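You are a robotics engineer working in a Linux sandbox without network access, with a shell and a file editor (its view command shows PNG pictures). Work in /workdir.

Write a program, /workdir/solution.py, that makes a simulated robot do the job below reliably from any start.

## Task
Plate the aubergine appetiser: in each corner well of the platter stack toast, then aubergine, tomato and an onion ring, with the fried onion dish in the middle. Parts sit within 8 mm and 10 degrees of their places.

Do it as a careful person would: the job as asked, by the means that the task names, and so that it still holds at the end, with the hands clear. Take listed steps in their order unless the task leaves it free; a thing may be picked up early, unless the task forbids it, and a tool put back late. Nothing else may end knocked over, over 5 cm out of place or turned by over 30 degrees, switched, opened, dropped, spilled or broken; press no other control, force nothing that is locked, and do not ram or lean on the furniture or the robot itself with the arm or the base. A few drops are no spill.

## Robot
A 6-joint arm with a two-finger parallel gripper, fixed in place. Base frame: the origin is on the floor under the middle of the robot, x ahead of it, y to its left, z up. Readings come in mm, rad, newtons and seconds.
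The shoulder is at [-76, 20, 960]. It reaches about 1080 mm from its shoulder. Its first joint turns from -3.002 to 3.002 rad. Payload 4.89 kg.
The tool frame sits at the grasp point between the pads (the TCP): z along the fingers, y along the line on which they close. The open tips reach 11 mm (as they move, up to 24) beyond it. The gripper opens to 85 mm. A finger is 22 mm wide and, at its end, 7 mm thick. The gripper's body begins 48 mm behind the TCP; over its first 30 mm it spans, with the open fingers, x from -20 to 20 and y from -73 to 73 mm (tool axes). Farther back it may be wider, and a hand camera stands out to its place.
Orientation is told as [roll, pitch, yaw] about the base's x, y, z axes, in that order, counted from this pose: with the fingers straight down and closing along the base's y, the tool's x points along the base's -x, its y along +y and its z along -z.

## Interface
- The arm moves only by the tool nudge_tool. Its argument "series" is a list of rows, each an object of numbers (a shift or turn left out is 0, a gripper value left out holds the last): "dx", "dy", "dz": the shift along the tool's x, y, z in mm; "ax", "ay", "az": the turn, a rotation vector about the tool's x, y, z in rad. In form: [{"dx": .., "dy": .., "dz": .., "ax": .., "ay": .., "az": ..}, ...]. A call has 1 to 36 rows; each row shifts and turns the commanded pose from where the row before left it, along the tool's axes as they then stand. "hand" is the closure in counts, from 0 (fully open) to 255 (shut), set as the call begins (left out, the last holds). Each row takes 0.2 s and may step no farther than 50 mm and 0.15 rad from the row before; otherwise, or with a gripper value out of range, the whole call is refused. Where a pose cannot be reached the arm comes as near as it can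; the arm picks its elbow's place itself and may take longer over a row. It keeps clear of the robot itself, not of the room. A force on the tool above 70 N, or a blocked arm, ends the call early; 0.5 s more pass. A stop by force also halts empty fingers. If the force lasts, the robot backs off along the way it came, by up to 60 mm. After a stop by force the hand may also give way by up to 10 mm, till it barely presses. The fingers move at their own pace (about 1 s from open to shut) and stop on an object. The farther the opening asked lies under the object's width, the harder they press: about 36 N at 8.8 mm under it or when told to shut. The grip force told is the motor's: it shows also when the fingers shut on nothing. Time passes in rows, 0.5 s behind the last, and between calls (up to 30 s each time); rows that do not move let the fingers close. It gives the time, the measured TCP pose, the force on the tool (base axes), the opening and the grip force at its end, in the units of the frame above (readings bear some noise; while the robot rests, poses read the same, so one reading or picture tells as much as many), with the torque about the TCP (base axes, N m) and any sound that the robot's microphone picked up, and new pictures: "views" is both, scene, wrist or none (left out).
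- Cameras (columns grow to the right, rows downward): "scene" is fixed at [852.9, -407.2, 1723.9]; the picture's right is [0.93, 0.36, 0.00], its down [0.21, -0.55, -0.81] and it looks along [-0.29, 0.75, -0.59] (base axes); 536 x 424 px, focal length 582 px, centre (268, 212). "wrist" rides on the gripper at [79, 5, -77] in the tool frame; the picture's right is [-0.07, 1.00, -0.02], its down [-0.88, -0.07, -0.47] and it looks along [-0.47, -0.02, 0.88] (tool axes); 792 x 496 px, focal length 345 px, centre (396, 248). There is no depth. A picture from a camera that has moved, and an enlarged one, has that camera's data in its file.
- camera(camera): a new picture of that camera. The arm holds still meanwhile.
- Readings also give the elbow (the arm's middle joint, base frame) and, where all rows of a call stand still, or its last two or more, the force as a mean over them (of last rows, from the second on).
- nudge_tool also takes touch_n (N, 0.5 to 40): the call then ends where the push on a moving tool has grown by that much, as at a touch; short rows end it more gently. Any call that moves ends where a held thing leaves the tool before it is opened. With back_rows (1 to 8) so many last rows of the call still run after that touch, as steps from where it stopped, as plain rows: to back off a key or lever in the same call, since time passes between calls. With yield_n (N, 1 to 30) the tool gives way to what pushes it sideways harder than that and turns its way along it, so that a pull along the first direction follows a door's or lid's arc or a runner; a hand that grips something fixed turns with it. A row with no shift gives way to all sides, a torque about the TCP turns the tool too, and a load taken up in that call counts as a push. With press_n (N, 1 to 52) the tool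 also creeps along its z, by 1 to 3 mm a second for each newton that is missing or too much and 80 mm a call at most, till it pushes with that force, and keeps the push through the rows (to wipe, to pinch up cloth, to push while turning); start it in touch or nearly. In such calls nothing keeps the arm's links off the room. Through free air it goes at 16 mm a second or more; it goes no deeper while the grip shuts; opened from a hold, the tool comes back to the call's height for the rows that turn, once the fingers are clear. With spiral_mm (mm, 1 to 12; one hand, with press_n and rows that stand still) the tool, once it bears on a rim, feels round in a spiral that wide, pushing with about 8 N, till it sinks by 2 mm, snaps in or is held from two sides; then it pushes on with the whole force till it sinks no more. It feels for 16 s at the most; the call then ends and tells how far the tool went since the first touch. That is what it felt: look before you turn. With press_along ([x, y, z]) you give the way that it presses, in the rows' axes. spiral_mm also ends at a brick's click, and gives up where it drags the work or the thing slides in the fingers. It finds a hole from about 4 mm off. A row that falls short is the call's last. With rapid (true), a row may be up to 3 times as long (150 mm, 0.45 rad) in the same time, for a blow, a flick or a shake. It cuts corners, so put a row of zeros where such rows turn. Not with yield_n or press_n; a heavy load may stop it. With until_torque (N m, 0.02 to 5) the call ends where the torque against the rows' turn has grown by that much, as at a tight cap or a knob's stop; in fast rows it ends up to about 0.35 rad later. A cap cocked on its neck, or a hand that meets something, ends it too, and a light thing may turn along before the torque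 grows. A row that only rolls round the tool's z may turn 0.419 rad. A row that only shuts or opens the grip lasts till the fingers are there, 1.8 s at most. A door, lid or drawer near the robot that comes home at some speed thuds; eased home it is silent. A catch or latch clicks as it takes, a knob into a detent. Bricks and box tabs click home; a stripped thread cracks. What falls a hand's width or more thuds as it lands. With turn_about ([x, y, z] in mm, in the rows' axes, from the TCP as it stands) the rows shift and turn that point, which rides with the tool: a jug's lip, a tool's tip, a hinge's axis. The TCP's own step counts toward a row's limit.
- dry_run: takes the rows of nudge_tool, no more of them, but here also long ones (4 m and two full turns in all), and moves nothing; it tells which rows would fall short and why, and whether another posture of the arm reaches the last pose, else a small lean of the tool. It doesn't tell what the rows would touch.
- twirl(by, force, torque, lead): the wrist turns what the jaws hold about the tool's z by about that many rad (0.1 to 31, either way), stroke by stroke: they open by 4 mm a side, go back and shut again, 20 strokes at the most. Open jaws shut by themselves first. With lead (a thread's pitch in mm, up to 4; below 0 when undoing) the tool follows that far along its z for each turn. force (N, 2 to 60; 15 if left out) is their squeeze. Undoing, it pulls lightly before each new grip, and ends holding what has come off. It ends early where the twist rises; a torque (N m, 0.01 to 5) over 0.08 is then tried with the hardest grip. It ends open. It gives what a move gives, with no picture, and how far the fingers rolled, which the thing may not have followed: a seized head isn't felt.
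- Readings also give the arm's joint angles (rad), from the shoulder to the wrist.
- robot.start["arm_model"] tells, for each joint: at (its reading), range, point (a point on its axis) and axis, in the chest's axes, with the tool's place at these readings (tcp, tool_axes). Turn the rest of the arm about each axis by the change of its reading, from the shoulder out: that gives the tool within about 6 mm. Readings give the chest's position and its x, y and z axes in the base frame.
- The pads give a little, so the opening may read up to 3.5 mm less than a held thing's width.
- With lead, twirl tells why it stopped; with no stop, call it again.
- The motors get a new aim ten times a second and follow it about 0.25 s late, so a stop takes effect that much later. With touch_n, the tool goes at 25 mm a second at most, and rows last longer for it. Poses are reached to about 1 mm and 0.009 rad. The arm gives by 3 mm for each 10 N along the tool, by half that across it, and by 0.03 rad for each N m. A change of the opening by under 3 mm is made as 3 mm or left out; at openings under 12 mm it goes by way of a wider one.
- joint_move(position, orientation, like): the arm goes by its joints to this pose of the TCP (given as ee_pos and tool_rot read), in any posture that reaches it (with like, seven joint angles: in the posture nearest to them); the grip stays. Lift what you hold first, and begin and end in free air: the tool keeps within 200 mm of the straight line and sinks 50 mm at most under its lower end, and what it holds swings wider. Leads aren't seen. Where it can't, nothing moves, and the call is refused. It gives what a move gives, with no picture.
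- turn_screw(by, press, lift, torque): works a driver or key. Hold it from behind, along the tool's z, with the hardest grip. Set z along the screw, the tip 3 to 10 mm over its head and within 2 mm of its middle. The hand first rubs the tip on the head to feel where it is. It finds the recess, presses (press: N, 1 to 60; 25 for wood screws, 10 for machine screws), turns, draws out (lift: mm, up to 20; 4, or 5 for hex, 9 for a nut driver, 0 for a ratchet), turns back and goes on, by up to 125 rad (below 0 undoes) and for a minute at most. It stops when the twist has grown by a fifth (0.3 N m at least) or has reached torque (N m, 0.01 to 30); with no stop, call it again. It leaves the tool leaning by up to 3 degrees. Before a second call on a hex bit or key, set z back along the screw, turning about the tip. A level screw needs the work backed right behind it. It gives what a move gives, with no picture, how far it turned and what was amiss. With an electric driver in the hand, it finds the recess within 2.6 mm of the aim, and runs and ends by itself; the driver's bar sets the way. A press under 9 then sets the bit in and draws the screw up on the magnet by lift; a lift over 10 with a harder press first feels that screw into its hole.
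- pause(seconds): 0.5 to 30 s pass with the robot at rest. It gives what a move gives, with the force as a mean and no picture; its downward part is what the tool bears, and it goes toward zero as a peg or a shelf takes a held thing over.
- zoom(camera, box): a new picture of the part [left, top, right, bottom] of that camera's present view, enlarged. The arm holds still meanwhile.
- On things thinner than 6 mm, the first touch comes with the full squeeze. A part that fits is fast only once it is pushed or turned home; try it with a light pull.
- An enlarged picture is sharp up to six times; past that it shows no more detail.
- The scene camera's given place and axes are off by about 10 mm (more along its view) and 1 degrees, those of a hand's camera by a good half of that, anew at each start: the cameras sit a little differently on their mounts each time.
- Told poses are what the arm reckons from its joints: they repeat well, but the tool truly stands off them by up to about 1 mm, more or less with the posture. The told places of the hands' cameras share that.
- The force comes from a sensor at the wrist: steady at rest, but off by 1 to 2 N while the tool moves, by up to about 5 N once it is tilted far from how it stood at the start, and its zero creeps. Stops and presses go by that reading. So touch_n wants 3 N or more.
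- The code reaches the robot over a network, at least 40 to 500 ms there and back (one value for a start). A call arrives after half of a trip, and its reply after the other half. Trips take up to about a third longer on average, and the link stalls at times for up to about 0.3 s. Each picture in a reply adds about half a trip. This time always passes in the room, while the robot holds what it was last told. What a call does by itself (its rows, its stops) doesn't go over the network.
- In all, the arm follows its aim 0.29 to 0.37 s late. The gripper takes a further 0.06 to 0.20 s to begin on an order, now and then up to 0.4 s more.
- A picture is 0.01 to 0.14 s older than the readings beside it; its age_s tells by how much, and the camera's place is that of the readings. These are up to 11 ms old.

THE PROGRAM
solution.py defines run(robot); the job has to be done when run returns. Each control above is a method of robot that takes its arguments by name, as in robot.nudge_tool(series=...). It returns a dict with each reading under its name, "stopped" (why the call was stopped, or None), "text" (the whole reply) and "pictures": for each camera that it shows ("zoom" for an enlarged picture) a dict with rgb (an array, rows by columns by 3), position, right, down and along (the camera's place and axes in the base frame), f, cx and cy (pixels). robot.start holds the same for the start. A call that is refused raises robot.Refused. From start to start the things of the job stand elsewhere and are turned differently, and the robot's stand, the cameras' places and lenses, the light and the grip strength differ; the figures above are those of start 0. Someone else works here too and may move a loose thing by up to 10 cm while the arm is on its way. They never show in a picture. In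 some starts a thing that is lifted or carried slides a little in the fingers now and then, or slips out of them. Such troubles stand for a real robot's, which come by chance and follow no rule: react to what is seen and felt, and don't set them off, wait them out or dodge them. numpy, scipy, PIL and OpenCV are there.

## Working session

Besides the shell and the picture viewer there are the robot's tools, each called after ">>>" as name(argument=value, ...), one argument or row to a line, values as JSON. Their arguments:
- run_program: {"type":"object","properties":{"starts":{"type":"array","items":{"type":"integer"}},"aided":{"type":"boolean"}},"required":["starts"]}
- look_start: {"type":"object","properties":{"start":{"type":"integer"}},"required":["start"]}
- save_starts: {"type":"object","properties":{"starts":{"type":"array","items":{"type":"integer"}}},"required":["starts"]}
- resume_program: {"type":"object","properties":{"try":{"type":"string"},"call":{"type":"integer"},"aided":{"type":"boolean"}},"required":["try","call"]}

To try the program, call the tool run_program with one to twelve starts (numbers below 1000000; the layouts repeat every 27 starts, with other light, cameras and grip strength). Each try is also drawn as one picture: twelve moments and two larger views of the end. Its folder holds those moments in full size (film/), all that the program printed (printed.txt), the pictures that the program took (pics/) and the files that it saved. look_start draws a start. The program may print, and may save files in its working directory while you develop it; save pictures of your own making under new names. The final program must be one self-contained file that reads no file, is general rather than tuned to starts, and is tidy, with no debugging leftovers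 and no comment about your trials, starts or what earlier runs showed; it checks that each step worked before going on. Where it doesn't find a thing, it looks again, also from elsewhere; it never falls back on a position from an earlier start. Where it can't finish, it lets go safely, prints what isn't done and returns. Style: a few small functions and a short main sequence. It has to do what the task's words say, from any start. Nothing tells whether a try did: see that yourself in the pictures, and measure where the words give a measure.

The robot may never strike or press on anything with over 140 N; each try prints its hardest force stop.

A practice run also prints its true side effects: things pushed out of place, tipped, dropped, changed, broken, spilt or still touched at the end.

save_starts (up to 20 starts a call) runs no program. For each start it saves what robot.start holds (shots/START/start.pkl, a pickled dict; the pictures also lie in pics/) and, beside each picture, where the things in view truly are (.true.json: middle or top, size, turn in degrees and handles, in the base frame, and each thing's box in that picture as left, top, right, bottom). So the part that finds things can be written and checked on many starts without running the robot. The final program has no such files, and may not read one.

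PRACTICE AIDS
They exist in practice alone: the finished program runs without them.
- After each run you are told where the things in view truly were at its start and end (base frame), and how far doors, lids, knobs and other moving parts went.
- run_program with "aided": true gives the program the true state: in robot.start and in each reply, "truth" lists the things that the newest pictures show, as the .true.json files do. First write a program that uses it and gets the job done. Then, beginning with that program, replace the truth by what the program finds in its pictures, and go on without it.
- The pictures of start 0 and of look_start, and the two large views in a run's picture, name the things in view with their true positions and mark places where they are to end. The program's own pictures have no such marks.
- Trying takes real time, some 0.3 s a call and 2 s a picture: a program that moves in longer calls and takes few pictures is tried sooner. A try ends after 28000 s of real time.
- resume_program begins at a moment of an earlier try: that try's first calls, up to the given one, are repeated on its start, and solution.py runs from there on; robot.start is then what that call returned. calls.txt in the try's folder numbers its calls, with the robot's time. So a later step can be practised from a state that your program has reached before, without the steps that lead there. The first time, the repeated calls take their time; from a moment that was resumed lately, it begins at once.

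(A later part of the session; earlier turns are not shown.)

```bash
cd /workdir && cat src/d_job.py && cat src/z_dev.py && cat ed.py
```

```text
# ---------------------------------------------------------------- taking stock

def sight_platter(view, around, span, scales, free, expected=()):
    """The platter's pose and line pixels in a view that shows most of it, or None."""
    fits = [fit_platter(view, rough, free) for rough in [*expected, *blue_squares(view, around, span, scales)[:8]]]
    return max((fit for fit in fits if len(fit[1]) > 90), key=lambda fit: len(fit[1]), default=None)


def aim(hand, target, twist, lean, distance):
    """Look at a point from a distance, with the tool turned and leaning as told."""
    axes = attitude(bearing(target) + twist, lean)
    return hand.look(target - axes @ (CAMERA + distance * turn(-0.3 * Y) @ Z), axes)


def find_platter(hand):
    """A first platter pose: try what the scene camera suggests, then look all round the robot."""
    scene = View(hand.robot.camera(camera="scene")["pictures"]["scene"])
    foot = np.r_[PIVOT[:2], WORKTOP]
    hints = [pose[:3] for pose in blue_squares(scene, foot, 1100, [1.0], 61) if 450 < apart(pose[:3], foot) < 1000]
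    sweep = [foot + 700 * turn(Z * (bearing(hand.position) + by)) @ X for by in (0, 0.6, 1.2, 0.3, -0.6, -1.2)]
    for spot in hints[:3] + sweep:
        found = sight_platter(aim(hand, spot, -0.2, 0, 380), spot, 450, [0.9, 0.97, 1.04, 1.11], (0, 1, 3, 4))
        if found:
            return found[0]
    raise Unfinished("the platter was not found")


def calibrate(hand):
    """Measure the platter, the camera's seat on its bracket and its white, from views all round the platter."""
    for _ in range(3):
        platter, sightings = find_platter(hand), []
        for twist, lean in ((2.4, 0.6), (1.2, -0.35), (-0.2, 0.45), (-0.2, -0.4), (-1.6, 0.5), (-2.7, -0.2),
                            (-2.8, 0.8)):
            view = aim(hand, platter[:3], twist, lean, 250 - 40 * lean)
            found = sight_platter(view, platter[:3], 280, platter[4] + np.array([-0.05, 0, 0.05]), (0, 1, 3, 4))
            if found:
                platter = found[0]
                sightings.append((view, found[1]))
        if len(sightings) >= 5:
            platter, mount, misfit = fit_mount(sightings, platter)
            if misfit < 0.7:
                line = [view.picture["rgb"][tuple(np.round(px).astype(int).T[::-1])] for view, px in sightings]
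                hand.mount, hand.white = mount, np.median(np.vstack(line), 0)
                return platter
    raise Unfinished("the views of the platter do not agree")


def track_platter(view, platter):
    """The platter's pose in a view from well above, wherever it has been shifted to, or None."""
    found = sight_platter(view, platter[:3], 330, [platter[4]], (0, 1, 3), [platter])
    if not found:
        return None
    moved = found[0]
    moved[3] -= np.round((moved[3] - platter[3]) / (np.pi / 2)) * np.pi / 2
    return moved


def confirm_platter(view, platter, tracked):
    """The platter's pose if a close view shows it unmoved, else None. Just after tracking, one side is enough."""
    refined, pixels = fit_platter(view, platter)
    if len(pixels) and apart(refined[:3], platter[:3]) < 3:
        return refined
    return platter if tracked and len(line_pixels(view, platter, 1.5)) >= 20 else None


def places(platter):
    """Where all parts belong, in the order of plating: four layers of four, then the dish."""
    scale, axes = platter[4], turn(Z * platter[3])
    corners = WELL * np.array([[1, 1, 0], [-1, 1, 0], [-1, -1, 0], [1, -1, 0]])
    tops = np.cumsum([kind.height for kind in LAYERS]) - WELL_DEPTH
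    layout = [(kind, corner + top * Z) for kind, top in zip(LAYERS, tops) for corner in corners]
    layout.append((DISH, (DISH.height - WELL_DEPTH) * Z))
    return [Part(kind, scale, platter[:3] + scale * axes @ top, Z) for kind, top in layout]


def seated(part, place):
    """Whether a part sits in a place, inside the 8 mm and 10 degrees allowed; a well's rim must not prop it up."""
    return (part.kind is place.kind and apart(part.top, place.top) < 5 and abs(part.top[2] - place.top[2]) < 3.5
            and length(tilt_to(part.normal)) < (0.09 if part.kind in (TOAST, DISH) else 0.16))


def on_platter(part, platter):
    return np.abs((part.top - platter[:3]) @ turn(Z * platter[3]))[:2].max() < EDGE * platter[4] + 5


def beneath(place, others, within):
    """Whether one of the other parts lies in this place or over it."""
    return any(apart(place.top, other.top) < within and place.top[2] < other.top[2] + 1 for other in others)


class Plating:
    """What is known about the platter and the food, and the steps of the job."""

    def __init__(self, hand):
        self.hand = hand
        self.platter = None
        self.held = None         # the part in the fingers, in the tool frame
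        self.filled = set()      # indices of the places that hold their part
        self.strays = []         # parts that lie on the platter but in no place
        self.obstacles = None    # points on and round the platter
        self.stock = []          # parts beside the platter
        self.vacated = []        # where parts lay level before they were taken
        self.bumps = []          # where a finger or the camera's view met something unforeseen

    def above(self, height):
        return self.platter[2] + height

    def locate_platter(self):
        """Find the platter anew, in at least two views that agree; give the views."""
        for height in (285, 285, 340, 285, 400, 285):
            views = self.hand.look_around(self.platter[:3], height)
            poses = [pose for view in views if (pose := track_platter(view, self.platter)) is not None]
            groups = [[other for other in poses if apart(other[:3], pose[:3]) < 2.5] for pose in reversed(poses)]
            if groups:
                agreed, before = max(groups, key=len), self.platter
                self.platter = np.mean(agreed, 0)
                if len(agreed) > 1 and apart(self.platter[:3], before[:3]) < 25:
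                    return views
        raise Unfinished("the platter is lost from sight")

    def contents(self, views, goals):
        """The uppermost parts on the platter, with a closer look wherever they are not as expected."""
        parts = [p for p in find_parts(views, self.platter, self.platter[:3], 130, goals) if on_platter(p, self.platter)]
        filled = [goals[index] for index in sorted(self.filled)]
        tops = [goal for k, goal in enumerate(filled) if not beneath(goal, filled[k + 1:], 1)]
        doubts = [goal.top for goal in tops if not any(seated(part, goal) for part in parts)]
        doubts += [part.top for part in parts if not any(seated(part, goal) for goal in tops)]
        while doubts:
            spot = doubts[0]
            close = find_parts(self.hand.look_around(spot, 210), self.platter, spot, 40, goals + parts)
            parts = [p for p in parts if apart(p.top, spot) > 45] + [p for p in close if apart(p.top, spot) < 55]
            parts = [p for p in uppermost(parts) if on_platter(p, self.platter)]
            doubts = [doubt for doubt in doubts if apart(doubt, spot) > 35]
        return parts

    def inspect(self):
        """See what lies on the platter; give the indices of the places that are still empty."""
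        views = self.locate_platter()
        goals = places(self.platter)
        parts = self.contents(views, goals)
        self.strays = [part for part in parts if not any(seated(part, goal) for goal in goals)]
        shown = [goal for goal in goals if any(seated(part, goal) for part in parts)]
        covers = [replace(stray, top=stray.top - Z * (stray.height - 3)) for stray in self.strays]
        self.filled = {index for index, goal in enumerate(goals)
                       if beneath(goal, shown, 1) or index in self.filled and beneath(goal, covers, 45)}
        self.obstacles = np.vstack([edge_points(views, self.platter[:3], 170)] + [rim_points(p) for p in parts])
        return [index for index in range(len(goals)) if index not in self.filled]

    def survey(self, kind):
        """Look along the worktop on both sides of the platter, from other places again while a kind is missing."""
        quarters = np.round((bearing(self.platter[:3]) - self.platter[3]) / (np.pi / 2))
        across, along, _ = turn(Z * (self.platter[3] + quarters * np.pi / 2)).T
        for back, height, end in ((-90, 320, 420), (-170, 290, -480), (-10, 360, 540)):
            feet = [self.platter[:3] + along * way + across * back for way in np.linspace(-end, end, 8)]
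            views = [self.hand.look_from(foot + height * Z, foot + 70 * across) for foot in feet]
            parts = find_parts(views, self.platter, self.platter[:3], abs(end) + 180)
            self.stock = [part for part in parts if not on_platter(part, self.platter)]
            if any(part.kind is kind for part in self.stock):
                return
        raise Unfinished(f"no further {kind.name} was found")

    def choose(self, kind):
        """A stray of this kind, or else the clearest and nearest one in stock, which is struck off the list."""
        for stray in self.strays:
            if stray.kind is kind:
                return stray
        if not any(part.kind is kind for part in self.stock):
            self.survey(kind)
        part = min((part for part in self.stock if part.kind is kind),
                   key=lambda part: (part.support < 0.75, apart(part.top, self.platter[:3])))
        self.stock.remove(part)
        return part

    def restock(self, part):
        if not on_platter(part, self.platter):
            self.stock.append(part)

    def measure(self, guess):
        """Look closely at where a part was last seen; give it and the points of what stands round it."""
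        settled = [places(self.platter)[index] for index in self.filled]
        for _ in range(3):
            centre = np.r_[guess.top[:2], self.platter[2]]
            views = self.hand.look_around(centre + 8 * Z, 220)
            parts = find_parts(views, self.platter, centre, 120, [guess, replace(guess, normal=Z)])
            loose = [p for p in parts if p.kind is guess.kind
                     and not any(p.kind is place.kind and length(p.top - place.top) < 6 for place in settled)]
            if not loose:
                break
            guess = min(loose, key=lambda part: length(part.top - guess.top))
            if apart(guess.top, centre) < 25:
                rims = [rim_points(part) for part in parts if part is not guess]
                return guess, np.vstack([without(edge_points(views, centre, 100), guess)] + rims + self.bumps)
        raise Setback(f"the {guess.kind.name} is not where it was seen")

    def grasp(self, part, obstacles):
        """Shut the fingers on a part's edge, having checked from just above that it still lies there."""
        hand = self.hand
        position, axes, opening = plan_grasp(part, obstacles, self.above(-PLATTER_HEIGHT * part.scale))
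        hover = position + (part.kind.bite + 12) * part.normal
        hand.move(np.r_[hover[:2], self.above(CRUISE)], axes, hand=counts(opening))
        again = fit_part([hand.look(hover, axes, step=25)], part, stiffness=1.0)
        if again.support < 0.4 or length(again.top - part.top) > 3.5:
            self.bumps.append(np.tile(position + axes @ CAMERA, (2, 1)))
            raise Setback(f"the {part.kind.name} has moved or is hidden")
        hand.move(hover - 7 * part.normal, axes)
        if hand.feel_to(position, axes) > 2.5:
            self.bumps.append(fingertips(hand.position, axes, opening).repeat(10, 0))
            raise Setback(f"a finger met something beside the {part.kind.name}")
        if not hand.squeeze(part):
            raise Setback(f"the fingers missed the {part.kind.name}")

    def pick(self, guess):
        """Measure a part, take it and lift it."""
        part, obstacles = self.measure(guess)
        try:
            self.grasp(part, obstacles)
        except Setback:
            self.restock(part)
            raise
        if part.normal[2] > 0.995 and not on_platter(part, self.platter):
            self.vacated.append(part)
        self.held = self.hand.to_tool(part)
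        self.hand.move(self.hand.position + 20 * part.normal, self.hand.axes, step=8)

    def still_held(self, view):
        """Note how far the part has slid down or tipped in the fingers; tell whether it is seen or felt there."""
        seen = fit_part([view], self.hand.to_base(self.held), stiffness=(5, 5, 0.3, 0.3, 0.3, 0.3))
        if seen.support > 0.4:
            self.held = self.hand.to_tool(seen)
        return seen.support > 0.4 or self.hand.holding

    def carry(self, goal, obstacles):
        """Bring the held part level over a goal; give the view from there."""
        hand = self.hand
        axes = plan_set_down(self.held, hand.axes, goal.top, without(obstacles, goal))
        position, axes = level_pose(self.held, axes, goal.top + 25 * Z)
        hand.rise_to(self.above(CRUISE))
        hand.move(np.r_[position[:2], self.above(CRUISE)], axes, step=35)
        view = hand.look(position, axes, step=20)
        if not self.still_held(view):
            raise Setback(f"the {self.held.kind.name} slipped out of the fingers")
        return view

    def set_down(self, goal):
        """Lower the held part onto a goal and let go."""
        hand = self.hand
        position, axes = level_pose(self.held, hand.axes, goal.top + 0.5 * Z)
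        floor = max(goal.top[2] - goal.height, self.above(0) if on_platter(goal, self.platter) else -np.inf)
        position[2] += max(floor + 1 - fingertips(position, axes, hand.opening)[:, 2].min(), 0)
        hand.move(position + 8 * Z, axes, step=8)
        hand.feel_to(position, axes)
        self.let_go()

    def let_go(self):
        """Open the fingers a little, lift the hand clear, then open them fully."""
        hand = self.hand
        if self.held or hand.holding:
            hand.open_to(hand.opening + 12)
        self.held = None
        hand.move(hand.position + 20 * Z, hand.axes, step=10)
        hand.rise_to(self.above(CRUISE))
        hand.open_to(OPEN)

    def place(self, index):
        """Put the held part in a place on the platter, following the platter if it has been shifted."""
        hand = self.hand
        for tracked in (False, True, True, True):
            view = self.carry(places(self.platter)[index], self.obstacles)
            platter = confirm_platter(view, self.platter, tracked)
            if platter is not None:
                self.set_down(places(platter)[index])
                return self.filled.add(index)
            hand.rise_to(self.above(CRUISE))
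            view = hand.look(self.platter[:3] - hand.axes @ (CAMERA + 270 * turn(-0.25 * Y) @ Z), hand.axes, step=30)
            platter = track_platter(view, self.platter)
            if platter is not None:
                self.obstacles = self.obstacles + platter[:3] - self.platter[:3]
                self.platter = platter
        raise Setback("the platter's line is not to be seen")

    def put_aside(self):
        """Lay the held part where another one lay before."""
        free = [spot for spot in self.vacated if apart(spot.top, self.platter[:3]) > 1.5 * EDGE
                and all(apart(spot.top, part.top) > self.held.radius + part.radius + 5 for part in self.stock)]
        if not free:
            raise Setback(f"there is no free spot for the {self.held.kind.name}")
        spot = min(free, key=lambda spot: apart(spot.top, self.platter[:3]))
        goal = replace(self.held, top=spot.top + (self.held.height - spot.height) * Z, normal=Z, support=1.0)
        self.carry(goal, np.vstack([rim_points(part) for part in self.stock + [goal]]))
        self.set_down(goal)
        self.stock.append(goal)

    def fill(self, index):
        """Fill a place, or clear away a part that lies in the way there."""
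        goal = places(self.platter)[index]
        in_the_way = [stray for stray in self.strays if apart(stray.top, goal.top) < stray.radius + goal.radius + 5]
        part = max(in_the_way, key=lambda stray: stray.top[2]) if in_the_way else self.choose(goal.kind)
        self.pick(part)
        if part.kind is goal.kind and len(in_the_way) < 2:
            self.place(index)
        else:
            self.put_aside()

    def free_hand(self):
        """After a trouble: lay down what is still held, note where a lost part fell, and lift the hand clear."""
        hand = self.hand
        with suppress(Setback):
            if self.held and self.still_held(hand.look(hand.position + 15 * Z, hand.axes, step=8)):
                return self.put_aside()
        if self.held and hand.holding:
            hand.feel_to(np.r_[hand.position[:2], self.above(0)], hand.axes)
        if self.held:
            self.restock(replace(hand.to_base(self.held), support=1.0))
        with suppress(Setback):
            self.let_go()


def run(robot):
    job = Plating(Hand(robot))
    names = [kind.name for kind in LAYERS for _ in range(4)] + [DISH.name]
    try:
        job.platter = calibrate(job.hand)
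        for _ in range(3 * len(names)):
            try:
                empty = job.inspect()
                if not empty:
                    return print("The appetiser is plated.")
                job.fill(empty[0])
            except Setback as setback:
                print(f"Trying again: {setback}")
                job.free_hand()
        raise Unfinished("too many tries")
    except (Setback, Unfinished, robot.Refused) as trouble:
        missing = [name for index, name in enumerate(names) if index not in job.filled]
        print(f"Not finished: {trouble}. Not in place: {', '.join(missing)}.")
        if job.platter is not None:
            job.free_hand()


# ---- dev only
import pickle as _pk, time as _time, traceback as _tb
np.set_printoptions(precision=1, suppress=True, linewidth=200)
_LOG = []; _EV = []
def _say(*a):
    _EV.append(f"[{len(_LOG)}|p{sum(len(r[2].get('pictures', {})) for r in _LOG)}] " + ' '.join(map(str, a)))
def _ps(p): return f"{p.kind.name[:5]} {p.top} t{np.degrees(length(tilt_to(p.normal * np.sign(p.normal[2])))):.0f} s{p.support:.2f}"
class _Rec:
    def __init__(s, robot): s.r = robot; s.start = robot.start; s.Refused = robot.Refused
    def __getattr__(s, n):
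        def f(**k):
            r = getattr(s.r, n)(**k); q = dict(r); q.pop('truth', None)
            q['pictures'] = {c: {a: b for a, b in p.items() if a != 'rgb'} for c, p in (r.get('pictures') or {}).items()}
            _LOG.append((n, k, q))
            if r.get('stopped'): _say('STOPPED', r['stopped'][:90], r.get('force'))
            return r
        return f
def _wrap(obj, name, fn):
    g = globals() if obj is None else None
    old = g[name] if g else getattr(obj, name)
    def new(*a, **k):
        out = old(*a, **k); fn(out, *a, **k); return out
    if g: g[name] = new
    else: setattr(obj, name, new)
_ST = {}
_wrap(None, 'fit_mount', lambda o, *a: _say('CAL', o[0][:3], np.degrees(o[0][3]).round(1), o[0][4].round(3), o[1][:3], np.degrees(o[1][3:]), round(o[2], 2)))
_wrap(Plating, 'contents', lambda o, *a: _ST.update(parts=o))
def _fp(o, v, pl, ar, span, *a):
    if span == 130: _ST['far'] = o
    if span == 40: _say('CLOSE', ar, 'far', [_ps(p) for p in _ST['far'] if apart(p.top, ar) < 55], 'near', [_ps(p) for p in o if apart(p.top, ar) < 55])
_wrap(None, 'find_parts', _fp)
_wrap(None, 'confirm_platter', lambda o, v, p, t: _say('CONFIRM', t, None if o is None else (o - p)[:2]))
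def _insp(o, s):
    G = places(s.platter); on = _ST['parts']
    d = [(min((g for g in G if g.kind is p.kind), key=lambda g: apart(g.top, p.top)), p) for p in on if p not in s.strays]
    _say('INSPECT', s.platter[:2], len(s.filled), 'strays', [_ps(p) for p in s.strays], ' '.join(f"{p.kind.name[:3]}:{apart(g.top, p.top):.1f}/{p.top[2] - g.top[2]:.1f}/{np.degrees(length(tilt_to(p.normal))):.0f}/{p.support:.2f}" for g, p in d))
_wrap(Plating, 'inspect', _insp)
_wrap(Plating, 'survey', lambda o, s, k: _say('SURVEY', len(s.stock), '; '.join(_ps(p) for p in s.stock)))
_wrap(Plating, 'measure', lambda o, s, g: _say('MEASURE', _ps(o[0]), 'shift', o[0].top - g.top, len(o[1])))
_wrap(None, 'plan_grasp', lambda o, p, ob, w: _say('GRASP lean', round(float(np.arccos(np.clip(-o[1][:, 2] @ p.normal, -1, 1))), 2), 'gap', round(o[2] / 2 - p.radius, 1), 'post', np.array(posture(o[0], o[1])), 'bite', round(float(((p.top - fingertips(o[0], o[1], 2 * p.radius - 3)) @ p.normal).max()), 1), 'crowd', round(crowding(o[0], o[1], 2 * p.radius, o[2], ob), 1)))
_wrap(Hand, 'squeeze', lambda o, s, w: _say('SQUEEZE', w.kind.name[:5], round(2 * w.radius, 1), s.opening, s.reading['grip_force'], s.reading['force']))
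_wrap(Hand, 'feel_to', lambda o, s, p, a: _say('FEEL', s.position - p, s.reading['force'], s.reading['grip_force']))
def _one(o, views, p, stiffness=None):
    if stiffness: h = _ST['hand']; _say('ONEVIEW', np.min(stiffness), (o.top - p.top) @ h.axes, np.degrees((o.normal - p.normal) @ h.axes), round(o.support, 2), 'F', h.reading['grip_force'])
_wrap(None, 'fit_part', _one)
_wrap(Hand, '__init__', lambda o, s, r: _ST.update(hand=s))
_print = print
def print(*a):
    _say('PRINT', *a); _print(*a); _ST['n'] = _ST.get('n', 0) + 1
    if _ST['n'] == 8 and 'Trying' in a[0]: raise Unfinished('dev limit')
_run = run
def run(robot):
    t = _time.process_time()
    try: _run(_Rec(robot))
    except Exception: _say(_tb.format_exc()); raise
    finally:
        _say('CPU', round(_time.process_time() - t))
        if type(robot).__name__ != 'Replay':
            _pk.dump(({k: v for k, v in robot.start.items() if k != 'pictures'}, _LOG), open('log.pkl', 'wb')); open('events.txt', 'w').write('\n'.join(_EV) + '\n')
def sub(f,a,b):
    s=open(f).read(); assert s.count(a)==1,(f,a,s.count(a)); open(f,'w').write(s.replace(a,b))
def cut(f,a,b,new):
    s=open(f).read(); i=s.index(a); j=s.index(b,i+1); open(f,'w').write(s[:i]+new+s[j:])
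A,B,C,D,V=['src/'+f for f in ('a_head.py','b_vision.py','c_arm.py','d_job.py','z_dev.py')]
```

```bash
cd /workdir && wc src/*.py && sed -n 1,330p src/b_vision.py
```

```text
  134   696  4663 src/a_head.py
  299  2032 15597 src/b_vision.py
  209  1231  9541 src/c_arm.py
  337  2120 17766 src/d_job.py
   34   199  1733 src/x_exp.py
   26   165  1432 src/x_exp2.py
   61   494  3973 src/z_dev.py
 1100  6937 54705 total
# ---------------------------------------------------------------- pictures

class View:
    """A picture with its corrected camera. Colours are relative to white; what is hidden is NaN."""

    def __init__(self, picture, mount=np.zeros(6), white=180.0):
        axes = np.column_stack([picture[key] for key in ("right", "down", "along")])
        self.eye = picture["position"] + axes @ mount[:3]
        self.axes = axes @ turn(mount[3:])
        self.f = picture["f"]
        self.centre = np.array([picture["cx"], picture["cy"]]) - 0.5
        self.picture, self.white, self.hidden = picture, white, []

    @cached_property
    def colour(self):
        colour = (self.picture["rgb"] / self.white).astype(np.float32)
        for points in self.hidden:
            cv2.fillConvexPoly(colour, cv2.convexHull(self.pixels(points).astype(np.int32)), (np.nan,) * 3)
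        return colour

    def pixels(self, points):
        local = (points - self.eye) @ self.axes
        return self.centre + self.f * local[..., :2] / np.maximum(local[..., 2:], 10.0)

    def on_plane(self, pixels, z):
        rays = np.column_stack([(pixels - self.centre) / self.f, np.ones(len(pixels))]) @ self.axes.T
        return self.eye + rays * (z - self.eye[2]) / rays[:, 2:]

    def sample(self, points):
        """The colours at a 2-D array of points."""
        return cv2.remap(self.colour, self.pixels(points).astype(np.float32), None, cv2.INTER_LINEAR,
                         borderValue=(np.nan,) * 3)


def peaks(score, least, spacing):
    """Indices of the local maxima of a score map, best first."""
    found = np.argwhere((score == ndimage.maximum_filter(score, spacing)) & (score > least))
    return sorted(map(tuple, found), key=lambda at: -score[at])


def contrast(image, inner, outer):
    """Mean under one mask minus mean under another, everywhere in the image."""
    kernel = inner / inner.sum() - outer / outer.sum()
    return cv2.filter2D(np.nan_to_num(image), -1, kernel, borderType=cv2.BORDER_CONSTANT)


# ---------------------------------------------------------------- finding the platter
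# A platter pose is the array [x, y, z of its top, yaw, scale].

def blue_squares(view, around, span, scales, spacing=9):
    """Rough poses of what looks like the platter, best first."""
    points = grid(around, span, 3.0)
    red, green, blue = np.moveaxis(cv2.GaussianBlur(view.sample(points), (3, 3), 0), -1, 0)
    blueness = np.clip(((blue - red) / (blue + red + 0.1) - 0.1) / 0.15, 0, 1)
    shapes = [(yaw, scale) for yaw in np.radians(np.arange(0, 90, 3)) for scale in scales]
    scores = []
    for yaw, scale in shapes:
        out = np.abs(grid(np.zeros(3), 180, 3.0) @ turn(Z * yaw)).max(-1) - EDGE * scale
        scores.append(contrast(blueness, (out > -16) & (out < -5), (out > -4) & (out < 8)))
    best = np.argmax(scores, 0)
    return [np.r_[points[at], shapes[best[at]]] for at in peaks(np.max(scores, 0), 0.2, spacing)]


def line_pixels(view, platter, window):
    """Pixels on the middle of the white line, looked for within a window of where it should be."""
    half = LINE * platter[4]
    across = half + np.arange(-window - 3, window + 3.1, 0.25)
    strip = across[None, :, None] * X + np.linspace(-0.94, 0.94, 50)[:, None, None] * half * Y
    points = np.vstack([platter[:3] + strip @ turn(Z * (platter[3] + k * np.pi / 2)).T for k in range(4)])
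    light = ndimage.gaussian_filter1d(np.log(view.sample(points) @ [1, 1, 0] + 0.1), 2, axis=1)
    seen = np.isfinite(light).all(1)
    points, light = points[seen, 11:-11], light[seen]
    middle = light[:, 11:-11]
    ridge = middle - np.maximum(light[:, :-22], light[:, 22:])
    peak = ridge.argmax(1)[:, None]
    weight = np.maximum(middle - np.take_along_axis(middle - 0.6 * ridge, peak, 1), 0)
    weight = weight * (np.abs(np.arange(middle.shape[1]) - peak) <= 10) + 1e-9
    found = (points * weight[..., None]).sum(1) / weight.sum(1)[:, None]
    return view.pixels(found[ridge.max(1) > 0.12])


def line_misfit(view, pixels, platter):
    local = (view.on_plane(pixels, platter[2]) - platter[:3]) @ turn(Z * platter[3])
    return np.abs(local).max(1) - LINE * platter[4]


def fit_platter(view, platter, free=(0, 1, 3)):
    """Refine the free entries of a platter pose on its white line; also give the pixels that agree."""
    change = np.diag([1, 1, 1, 0.01, 0.01])[list(free)]
    for window in (12, 5, 2):
        pixels = line_pixels(view, platter, window)
        if len(pixels) < 20:
            return platter, pixels[:0]
        fit = least_squares(lambda step: line_misfit(view, pixels, platter + step @ change),
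                            np.zeros(len(free)), loss="cauchy", f_scale=window / 5)
        platter = platter + fit.x @ change
    pixels = pixels[np.abs(fit.fun) < 1.0]
    sides = np.abs((view.on_plane(pixels, platter[2]) - platter[:3]) @ turn(Z * platter[3])).argmax(1)
    return platter, pixels if np.bincount(sides, minlength=2).min() >= 7 else pixels[:0]


def fit_mount(sightings, platter):
    """The platter pose and the camera's shift and turn on its bracket that explain all sightings of the line."""
    spread = np.array([12, 12, 20, 0.025, 0.025, 0.025])

    def misfit(x):
        lines = [line_misfit(View(view.picture, x[5:]), pixels, x[:5]) for view, pixels in sightings]
        return np.concatenate(lines + [x[5:] / spread])

    fit = least_squares(misfit, np.r_[platter, np.zeros(6)], loss="soft_l1", f_scale=0.4, x_scale="jac")
    worst = max(np.abs(line_misfit(View(view.picture, fit.x[5:]), px, fit.x[:5])).mean() for view, px in sightings)
    return fit.x[:5], fit.x[5:], worst


# ---------------------------------------------------------------- finding the parts

def outline_offsets(view, part, window):
    """How far the edges in a view lie off the part's outline, how sharp they are, and how they go with its pose."""
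    outward = part.outward(48)
    near = outward @ (view.eye - part.top) > part.radius
    outline = np.where(near[:, None], part.kind.near, part.kind.far)
    rim = part.scale * (outline[:, :1] * outward - outline[:, 1:2] * part.normal)
    steps = np.arange(-window - 1, window + 1.1, 0.2)
    colours = view.sample(part.top + rim[:, None] + steps[:, None] * outward[:, None])
    shade = (colours * outline[:, None, 2:]).sum(-1)
    fall = -5 * ndimage.gaussian_filter1d(shade, 2.5, axis=1, order=1, mode="nearest")[:, 5:-5]
    seen = np.isfinite(fall).all(1)
    best = np.nan_to_num(fall * (1 - 0.5 * (steps[5:-5] / window) ** 2)).argmax(1)
    rays = part.top + rim - view.eye
    shift = outward - np.outer((outward * rays).sum(1) / (rays @ part.normal), part.normal)
    return np.column_stack([steps[5 + best], fall[np.arange(48), best], shift, np.cross(rim, shift)])[seen]


def fit_part(views, part, stiffness=0.02):
    """Shift and tilt a part until its outline lies on the edges in all views."""
    spring = np.diag(np.multiply(stiffness, [1, 1, 1, 400, 400, 400]))
    moved = np.zeros(6)
    for window in (9, 7, 5, 3, 2, 2):
        rows = np.vstack([outline_offsets(view, part, window) for view in views])
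        offset, trust, slope = rows[:, 0], np.clip(rows[:, 1] / 0.04, 0, 1) ** 2, rows[:, 2:]
        step = np.zeros(6)
        for slack in window * np.array([1, 0.5, 0.25, 0.2]):
            weighted = slope.T * trust / (1 + ((offset - slope @ step) / slack) ** 2)
            step = np.linalg.solve(weighted @ slope + window * spring, weighted @ offset - window * spring @ moved)
        moved += step
        part = replace(part, top=part.top + step[:3], normal=turn(step[3:]) @ part.normal)
    rows = [outline_offsets(view, part, 3) for view in views]
    shares = sorted(((np.abs(r[:, 0]) < 0.7) & (r[:, 1] > 0.015)).sum() / max(len(r), 32) for r in rows)
    return replace(part, support=np.mean(shares[-2:]))


def face_patterns(views, points, blur):
    """The fine pattern that each view shows at a 2-D array of points, less what is hidden from any of them."""
    greens = np.log([view.sample(points)[..., 1] + 0.1 for view in views])
    seen = np.isfinite(greens).all(0) * np.clip((28 - length(grid(np.zeros(3), 28, 1))) / 4, 0, 1)

    def smooth(sigma):
        total = ndimage.gaussian_filter(np.nan_to_num(greens) * seen, (0, sigma, sigma))
        return total / (ndimage.gaussian_filter(seen, sigma) + 1e-9)

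    patterns = (smooth(blur) - smooth(2.5 * blur)) * seen
    return patterns / (np.linalg.norm(patterns, axis=(1, 2), keepdims=True) + 1e-9)


def fit_face(views, part):
    """Raise and tilt a slice until the views agree on the pattern of its top, which shadows do not mislead."""
    face = grid(np.zeros(3), 28, 1) * 0.88 * part.radius / 28
    clear = [view for view in views if np.isfinite(view.sample(part.top + face)).mean() > 0.8]
    clear = sorted(clear, key=lambda view: length(view.eye - part.top))[:3]
    if len(clear) < 2:
        return part
    fit = part
    for blur in (3, 3, 2, 2, 1.2, 1.2):
        offsets = face @ turn(tilt_to(fit.normal)).T
        low, high = (face_patterns(clear, fit.top + offsets + rise * fit.normal, blur) for rise in (-0.25, 0.25))
        misfit, slope = (x - x.mean(0) for x in ((low + high) / 2, (high - low) * 2))
        levers = np.dstack([np.ones(face.shape[:2]), np.cross(offsets, fit.normal)])
        step = np.linalg.lstsq((slope[..., None] * levers).reshape(-1, 4), -misfit.ravel(), rcond=1e-6)[0]
        fit = replace(fit, top=fit.top + step[0] * fit.normal, normal=turn(step[1:]) @ fit.normal)
    if np.sum(misfit ** 2) > 0.3 * (len(clear) - 1):
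        return part
    return fit_part(views, fit, stiffness=(0.02, 0.02, 20, 20, 20, 20))


def tint(views, part, share):
    """Redness and yellowness of the top face at this share of its radius, in the view with the least glare."""
    points = part.top + share * part.radius * part.outward(48)
    colours = [view.sample(points[None])[0] for view in views]
    tints = [-np.diff(np.log(np.nanmedian(c, 0) + 0.02)) for c in colours if np.isfinite(c).mean() > 0.5]
    return max(tints, key=sum, default=(np.nan, np.nan))


def mottling(views, part):
    """How far the brightness spreads over the top face, in the view that shows it best."""
    points = part.top + np.linspace(0.15, 0.7, 8)[:, None, None] * part.radius * part.outward(48)
    greens = [np.log(view.sample(points)[..., 1] + 0.02) for view in views]
    return max((np.ptp(np.nanpercentile(g, [15, 85])) for g in greens if np.isfinite(g).mean() > 0.5), default=0)


def colours_match(views, part):
    """Whether the top face has the colours of its kind. The dish has a reddish rim and a mottled filling."""
    red, yellow = tint(views, part, 0.85 if part.kind is RING else 0.7)
    if part.kind is RING:
        return abs(red) < 0.12 and -0.03 < yellow < 0.27
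    if part.kind is TOMATO:
        return red > 0.6 and red > 0.6 * yellow
    rim_red, rim_yellow = tint(views, part, 0.96 if part.kind is DISH else 0.92)
    like_dish = mottling(views, part) + rim_red - rim_yellow > 0.4
    return 0.04 < red < min(yellow, 0.65) and yellow > 0.22 and like_dish == (part.kind is DISH)


def concentric(image, inner, outer):
    """How well the edges between two radii (in cells) run in circles round each cell of an image."""
    down, right = np.nan_to_num(np.gradient(image))
    edges = (right + 1j * down) ** 2 / (right ** 2 + down ** 2 + 0.02 ** 2)
    offsets = grid(np.zeros(3), np.ceil(outer), 1.0) @ [1, 1j, 0]
    band = (np.abs(offsets) > inner) & (np.abs(offsets) < outer)
    kernel = np.exp(2j * np.angle(offsets)) * band / band.sum()
    return cv2.filter2D(edges.real, -1, kernel.real) + cv2.filter2D(edges.imag, -1, kernel.imag)


def round_spots(view, around, span, scale):
    """Points of a level plane where a view shows a warm disc or a ring, with the kinds they may be."""
    points = grid(around, span, 1.5)
    red, green, blue = np.moveaxis(np.log(cv2.GaussianBlur(view.sample(points), (3, 3), 0) + 0.05), -1, 0)
    radius = length(grid(np.zeros(3), 42, 1.5))
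    warm = np.clip((red - green + 0.35 * (green - blue) - 0.07) / 0.12, 0, 1)
    discs = cv2.GaussianBlur(contrast(warm, radius < 23, (radius > 29) & (radius < 40)), (0, 0), 2)
    rings = concentric(green, 6 * scale, 13.3 * scale)
    return ([(points[at], (TOAST, AUBERGINE, TOMATO, DISH)) for at in peaks(discs, 0.35, 15)]
            + [(points[at], (RING,)) for at in peaks(rings, 0.45, 15)])


def find_parts(views, platter, around, span, expected=()):
    """The parts near a point; fits begin at the expected parts and at all round spots."""
    fits = []

    def attempt(guess):
        seeing = [view for view in views if np.isfinite(view.sample(guess.top[None, None])).all()]
        if len(seeing) > 1:
            part = fit_part(seeing, guess)
            foot = part.top[2] - part.height - platter[2]
            if part.support > 0.6 and part.normal[2] > 0.6 and -20 < foot < 60 and colours_match(seeing, part):
                fits.append(part)

    for guess in expected:
        attempt(guess)
    for view in views:
        for spot, kinds in round_spots(view, np.r_[around[:2], platter[2] + 8], span + 40, platter[4]):
            pixel = view.pixels(spot[None])
            if not any(p.support > 0.9 and apart(view.on_plane(pixel, p.top[2])[0], p.top) < 8 for p in fits):
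                for kind, level in product(kinds, (-3, 6, 22)):
                    attempt(Part(kind, platter[4], view.on_plane(pixel, platter[2] + level)[0], Z))
    return uppermost(fits)


def uppermost(fits):
    """Of fits that claim the same spot keep the clearest and most level, or a clear one that lies on top of it."""
    def lies_on(upper, lower):
        return upper.support > 0.75 and (upper.top - lower.top) @ lower.normal > 0.7 * upper.height

    parts = []
    for part in sorted(fits, key=lambda p: -p.support - 0.5 * p.normal[2]):
        rivals = [other for other in parts if apart(part.top, other.top) < 0.5 * (part.radius + other.radius)]
        if all(lies_on(part, other) for other in rivals):
            parts = [other for other in parts if other not in rivals] + [part]
    return parts


def edge_points(views, around, span):
    """Points in space on the edges that all views agree on, found by sweeping a level plane upward."""
    levels = np.arange(-22, 90, 1.5)
    plane = grid(around, span, 1.0)
    agreement, contrasts = [], []
    for level in levels:
        images = [np.log(view.sample(plane + level * Z) + 0.1) for view in views]
        images = [cv2.GaussianBlur(image, (5, 5), 0.9) - cv2.GaussianBlur(image, (11, 11), 2.5) for image in images]
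        slopes = np.concatenate(np.gradient(images, axis=(1, 2)), -1)
        common, spread = (slopes.mean(0) ** 2).sum(-1), slopes.var(0).sum(-1)
        agreement.append(cv2.GaussianBlur(common, (7, 7), 2) / (cv2.GaussianBlur(spread, (7, 7), 2) + 1e-5))
        contrasts.append(common - 0.4 * cv2.dilate(np.nan_to_num(common), np.ones((7, 7))))
    agreement = np.nan_to_num(agreement)
    best = agreement.argmax(0)
    sharp = np.take_along_axis(np.array(contrasts), best[None], 0)[0] > 1e-4
    return (plane + levels[best][..., None] * Z)[sharp & (agreement.max(0) > 4.5)]


def rim_points(part):
    """Points on a part's side and top."""
    rim = part.radius * part.outward(72)
    return part.top + np.vstack([rim * 0.6, rim] + [rim - part.normal * part.height * d for d in (0.3, 0.6)])


def without(points, part):
    """The points that do not belong to this part."""
    local = (points - part.top) @ turn(tilt_to(part.normal))
    return points[length(local[:, :2]) > part.radius + 3]
```

```bash
cd /workdir && sed -n 330,800p src/b_vision.py
```

```text
(no output)
```

```bash
cd /workdir && cat src/x_exp2.py; cat t17.py; cat t15.py; cat t16.py; cat off.py; cat sq.py; cat ev.sh; ls runs
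```

```text
def run(robot):
    job = Plating(Hand(robot)); hand = job.hand
    job.platter = calibrate(hand); job.survey(TOMATO)
    rng = np.random.default_rng(1); out = open('exp.txt', 'w', buffering=1)
    hand.squeeze = lambda p: True
    for n, guess in enumerate([p for p in job.stock if p.kind is TOMATO][:4]):
        for _ in range(3):
            try:
                part, obstacles = job.measure(guess); job.grasp(part, obstacles); break
            except Setback: job.let_go()
        w = 2 * part.radius; position, axes = hand.position, hand.axes
        for rep in range(14):
            for name, steps in dict(A=(-4.2,), B=(0.7, -3), C=(2.4, -1.3), D=(4, -0.5, -4.2), E=(3, -0.7), F=(2, -2), G=(3, -4.2)).items():
                R = turn(part.normal * rng.uniform(-0.25, 0.25))
                hand.move(part.top + R @ (position - part.top) + axes[:, 1] * rng.uniform(-0.6, 0.6), R @ axes, hand=counts(w + 10))
                for k, s in enumerate(steps):
                    t = hand.reading['clock']; hand.send(STILL, hand=counts(w + s)); r = hand.reading
                    print(n, name + str(k), s, round(r['clock'] - t, 1), round(r['grip_width'] - w, 1), r['grip_force'], int(bool(r['stopped'])), file=out)
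                hand.send(STILL, hand=counts(w + 10))
        hand.open_to(w + 10); job.let_go()
    out.close()
_m = Hand.move
def _mv(s, *a, **k):
    with suppress(Setback): _m(s, *a, **k)
Hand.move = _mv
exec(open('off.py').read())
R=Run('018_start26'); out=[]
for k in (103,111,119,130):
    v=R.view(k); out.append(draw([v],[],R.hand.position-10*Z,None,k=2.2,size=400))
cv2.imwrite('pics/m.png',np.hstack(out)[...,::-1])
exec(open('off.py').read())
import re
from multiprocessing import Pool
cv2.setNumThreads(1); DBG=[]
KINDS={k.name[:5]:k for k in LAYERS+(DISH,)}
def one(d):
    R=Run(d[5:]); ev=open(d+'/events.txt').read(); out=[]; jobs=[]
    m=re.search(r'\|p(\d+)\] SURVEY.*',ev); V=R.views(int(m[1]),8)
    for k,x in re.findall(r'(\w+) \[(.*?)\] t',m[0]):
        c=np.array(x.split(),float)
        if c[2]-R.pl[2]>18: k='fried'
        jobs.append(('S',V,k,c,int(m[1])))
    for K,k,x in re.findall(r'\|p(\d+)\] MEASURE (\w+) \[(.*?)\]',ev)[:20]: jobs.append(('M',int(K),k,np.array(x.split(),float),int(K)))
    for K,x in re.findall(r'\|p(\d+)\] CLOSE \[(.*?)\] far \[.tomat',ev)[:3]: jobs.append(('C',int(K),'tomat',np.array(x.split(),float),int(K)))
    close=[int(x) for x in re.findall(r'\|p(\d+)\] CLOSE',ev)]; done=set()
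    for K,xy,n in re.findall(r'\|p(\d+)\] INSPECT \[(.*?)\] (\d+) strays \[\]',ev):
        if int(n) not in (4,8,12,17) or n in done: continue
        K=int(K); done.add(n)
        while K in close: K-=3
        pl=R.pl.copy(); pl[:2]=np.array(xy.split(),float); V=R.views(K)
        for g in places(pl)[int(n)-4-(n=='17'):int(n)]: jobs.append(('I',V,g.kind.name[:5],g.top,K))
    for w,V,k,c,K in jobs:
        if k=='onion': continue
        if isinstance(V,int): V=R.views(V)
        V=[v for v in V if np.isfinite(v.sample(c[None,None])).all()]
        if len(V)<2: continue
        p=fit_part(V,Part(KINDS[k],R.pl[4],c,Z)); DBG.clear(); q=fit_face(V,p)
        ref=c[2] if w=='I' else R.pl[2]-14*R.pl[4]+8+p.height
        out.append((d[5:],K,w,k,[np.degrees(length(tilt_to(p.normal))),np.degrees(length(tilt_to(q.normal))),p.top[2]-ref,q.top[2]-ref,apart(p.top,q.top),p.support,q.support,(DBG or [np.nan])[0]],c))
    return out
with Pool(2) as p: A=sum(p.map(one,sorted(glob.glob('runs/01[678]*'))),[])
pickle.dump(A,open('pics/face.pkl','wb'))
print('n | tilt old, new | dz old,new | shift | support old,new | misfit  (5/50/95 %)')
for w,k in sorted({a[2:4] for a in A}):
    F=np.array([a[4] for a in A if a[2:4]==(w,k)])
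    print(w,k,len(F),' | '.join('/'.join(f"{x:.{1 if j<5 else 2}f}" for x in np.nanpercentile(F[:,j],[5,50,95])) for j in range(8)))
exec(open('off.py').read())
DBG=[]
A=pickle.load(open('pics/face.pkl','rb'))
import collections
print(collections.Counter((a[0][4:],a[2],a[3]) for a in A if a[3]!='fried' and not a[4][7]<.3))
print(collections.Counter((a[0][4:],a[2],a[3]) for a in A if a[3]!='fried' and a[4][6]<.8))
rows=[]
for n,K,c in (('018_start26',128,[351.7,518.1,889.4]),('018_start26',122,[351.7,518.1,889.4]),):
    R=Run(n); V=R.views(K); c=np.array(c); p=fit_part(V,Part(TOMATO,R.pl[4],c,Z)); q=fit_face(V,p); print(ps(p),ps(q),DBG)
    rows.append(draw(V,[q],c,None,k=5,size=400))
a=max((a for a in A if a[2:4]==('I','tomat') and a[4][7]<.6),key=lambda a:a[4][7]); R=Run(a[0]); V=R.views(a[1]); print(a)
rows.append(draw(V,[],a[5],None,k=5,size=400))
R=Run('018_start22'); V=R.views(116); c=np.array([818,172,873.]); p=fit_part(V,Part(TOMATO,R.pl[4],c,Z)); print(ps(p),ps(fit_face(V,p)))
cv2.imwrite('pics/m.png',np.vstack(rows)[...,::-1])
import sys,glob,json,time,pickle,os
exec(''.join(open('src/'+f).read() for f in ('a_head.py','b_vision.py','c_arm.py','d_job.py')))
np.set_printoptions(precision=1,suppress=True,linewidth=200)
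def ps(p): return f"{p.kind.name[:5]} {p.top} t{np.degrees(length(tilt_to(p.normal))):.0f} s{p.support:.2f}"
def pic(f):
    p={k:np.array(v) if isinstance(v,list) else v for k,v in json.load(open(f[:-3]+'json')).items()}; p['rgb']=cv2.imread(f)[...,::-1].copy(); return p
def draw(views,parts,centre,name='pics/m.png',k=3,size=500):
    out=[]
    for v in views:
        c=v.pixels(centre); M=np.array([[k,0,size/2-k*c[0]],[0,k,size/2-k*c[1]]]); im=cv2.warpAffine(v.picture['rgb'],M,(size,size),flags=cv2.INTER_CUBIC)
        for p in parts:
            for u in v.pixels(p.top+p.kind.far[0]*p.scale*circle(40)@turn(tilt_to(p.normal)).T)@M[:,:2]+M[:,2]:
                cv2.circle(im,tuple(np.clip(u,-999,9999).round().astype(int).tolist()),1,{'toa':(255,255,255),'aub':(255,0,255),'tom':(0,255,0),'oni':(0,0,255),'fri':(0,255,255)}[p.kind.name[:3]],-1)
        out.append(im)
    out=np.hstack(out)
    if name: cv2.imwrite(name,out[...,::-1])
    return out
def cloud(V,c,span,C=None):
    if C is None: C=edge_points(V,c,span)
    im=cv2.resize(np.nan_to_num(V[1].sample(grid(c,span,1.))*110).clip(0,255),(500,500)).astype(np.uint8); col=cv2.applyColorMap(np.arange(256,dtype=np.uint8)[None],cv2.COLORMAP_TURBO)[0][:,::-1]
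    for p in C-c: cv2.circle(im,(int(250+p[0]*250/span),int(250+p[1]*250/span)),1,col[int(np.clip((p[2]+22)*2.3,0,255))].tolist(),-1)
    return im
class Replay:
    class Refused(Exception): pass
    def __init__(s,d):
        s.d=d; s.start,s.L=pickle.load(open(d+'/log.pkl','rb')); s.i=0
        s.F=[None]+[f for f in sorted(glob.glob(d+'/pics/*.png'),key=lambda f:int(os.path.basename(f).split('_')[0])) if not os.path.basename(f).startswith('000')]
        s.call={}; k=0
        for i,(n,a,r) in enumerate(s.L):
            for c in r['pictures']: k+=1; s.call[k]=i; r['pictures'][c]['k']=k
    def reply(s,i):
        r=dict(s.L[i][2]); r['pictures']={c:dict(p,rgb=cv2.imread(s.F[p['k']])[...,::-1].copy()) for c,p in r['pictures'].items()}; return r
    def nudge_tool(s,**k): s.i+=1; return s.reply(s.i-1)
    camera=pause=nudge_tool
class Run(Replay):
    def __init__(s,d):
        d=glob.glob('runs/'+d)[0]; super().__init__(d); s.hand=Hand(s)
        if os.path.exists(d+'/cal.pkl'): s.pl,s.hand.mount,s.hand.white=pickle.load(open(d+'/cal.pkl','rb'))
        else:
            s.pl=calibrate(s.hand); pickle.dump((s.pl,s.hand.mount,s.hand.white),open(d+'/cal.pkl','wb'))
    def view(s,k):
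        h=s.hand; h.reading=s.reply(s.call[k]); h.move=lambda *a,**b:None
        return h.look(None,None)
    def views(s,k,n=3): return [s.view(j) for j in range(k-n+1,k+1)]
    def mont(s,ks,cols=3,scale=.66,name='pics/m.png'): os.system(f"python3 mont.py {name} {cols} {scale} "+' '.join(s.F[k] for k in ks))
import pickle,glob,re,sys,numpy as np
for d in sorted(sum((glob.glob(f'runs/{p}*') for p in sys.argv[2:]),[])):
    s,L=pickle.load(open(d+'/log.pkl','rb')); ev=open(d+'/events.txt').read().splitlines()
    out=[]; w=0
    for l in ev:
        m=re.match(r'\[(\d+)\|p\d+\] SQUEEZE (\w+) ([\d.]+)',l)
        if not m or m[2]!=sys.argv[1]: continue
        i=int(m[1])-1; w=float(m[3]); j=i
        while len(L[j-1][1]['series'])==1: j-=1
        H=[k for k in range(j,i+1) if 'hand' in L[k][1] and 85*(1-L[k][1]['hand']/255)<w+1]
        o=''
        for k in H[:1]+H[1:][-1:]:
            ask=85*(1-L[k][1]['hand']/255); r=L[k][2]
            o+=f"{w-ask:.1f}:{r['grip_force']:.1f}{'!' if r['stopped'] else ''} "
        out.append(o+f">{L[i+1][2]['grip_force']}{'!' if L[i+1][2]['stopped'] else ''}")
    print(d[5:].replace('start',''),w,' | '.join(out[:5]))
#!/bin/sh
# brief digest of runs
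for d in runs/$1*; do echo "== $d"; grep -e CAL -e PRINT -e CLOSE -e STOPPED -e Error -e CPU -e "strays \['" $d/events.txt | sed 's/; the commanded.*\[/ [/' | cut -c1-${2:-210}; echo "reconfirm $(grep -c 'CONFIRM.*None' $d/events.txt); surveys $(grep SURVEY $d/events.txt | awk '{printf $3" "}')"; grep INSPECT $d/events.txt | tail -1; done
003_start21
004_start21
005_start22
006_start2
006_start21
006_start23
006_start6
007_start21
008_start21
008_start23
008_start6
009_start0
009_start1
009_start23
009_start6
010_start6
011_start23
011_start6
012_start23
013_start23
014_start23
015_start1
015_start23
015_start3
015_start6
016_start1
016_start3
016_start4
016_start5
016_start6
016_start7
017_start10
017_start11
017_start12
017_start13
017_start14
017_start15
017_start16
017_start17
017_start18
017_start19
017_start8
017_start9
018_start10
018_start12
018_start18
018_start2
018_start20
018_start21
018_start22
018_start24
018_start25
018_start26
018_start8
018_start9
019_start25
019_start26
019_start8
```

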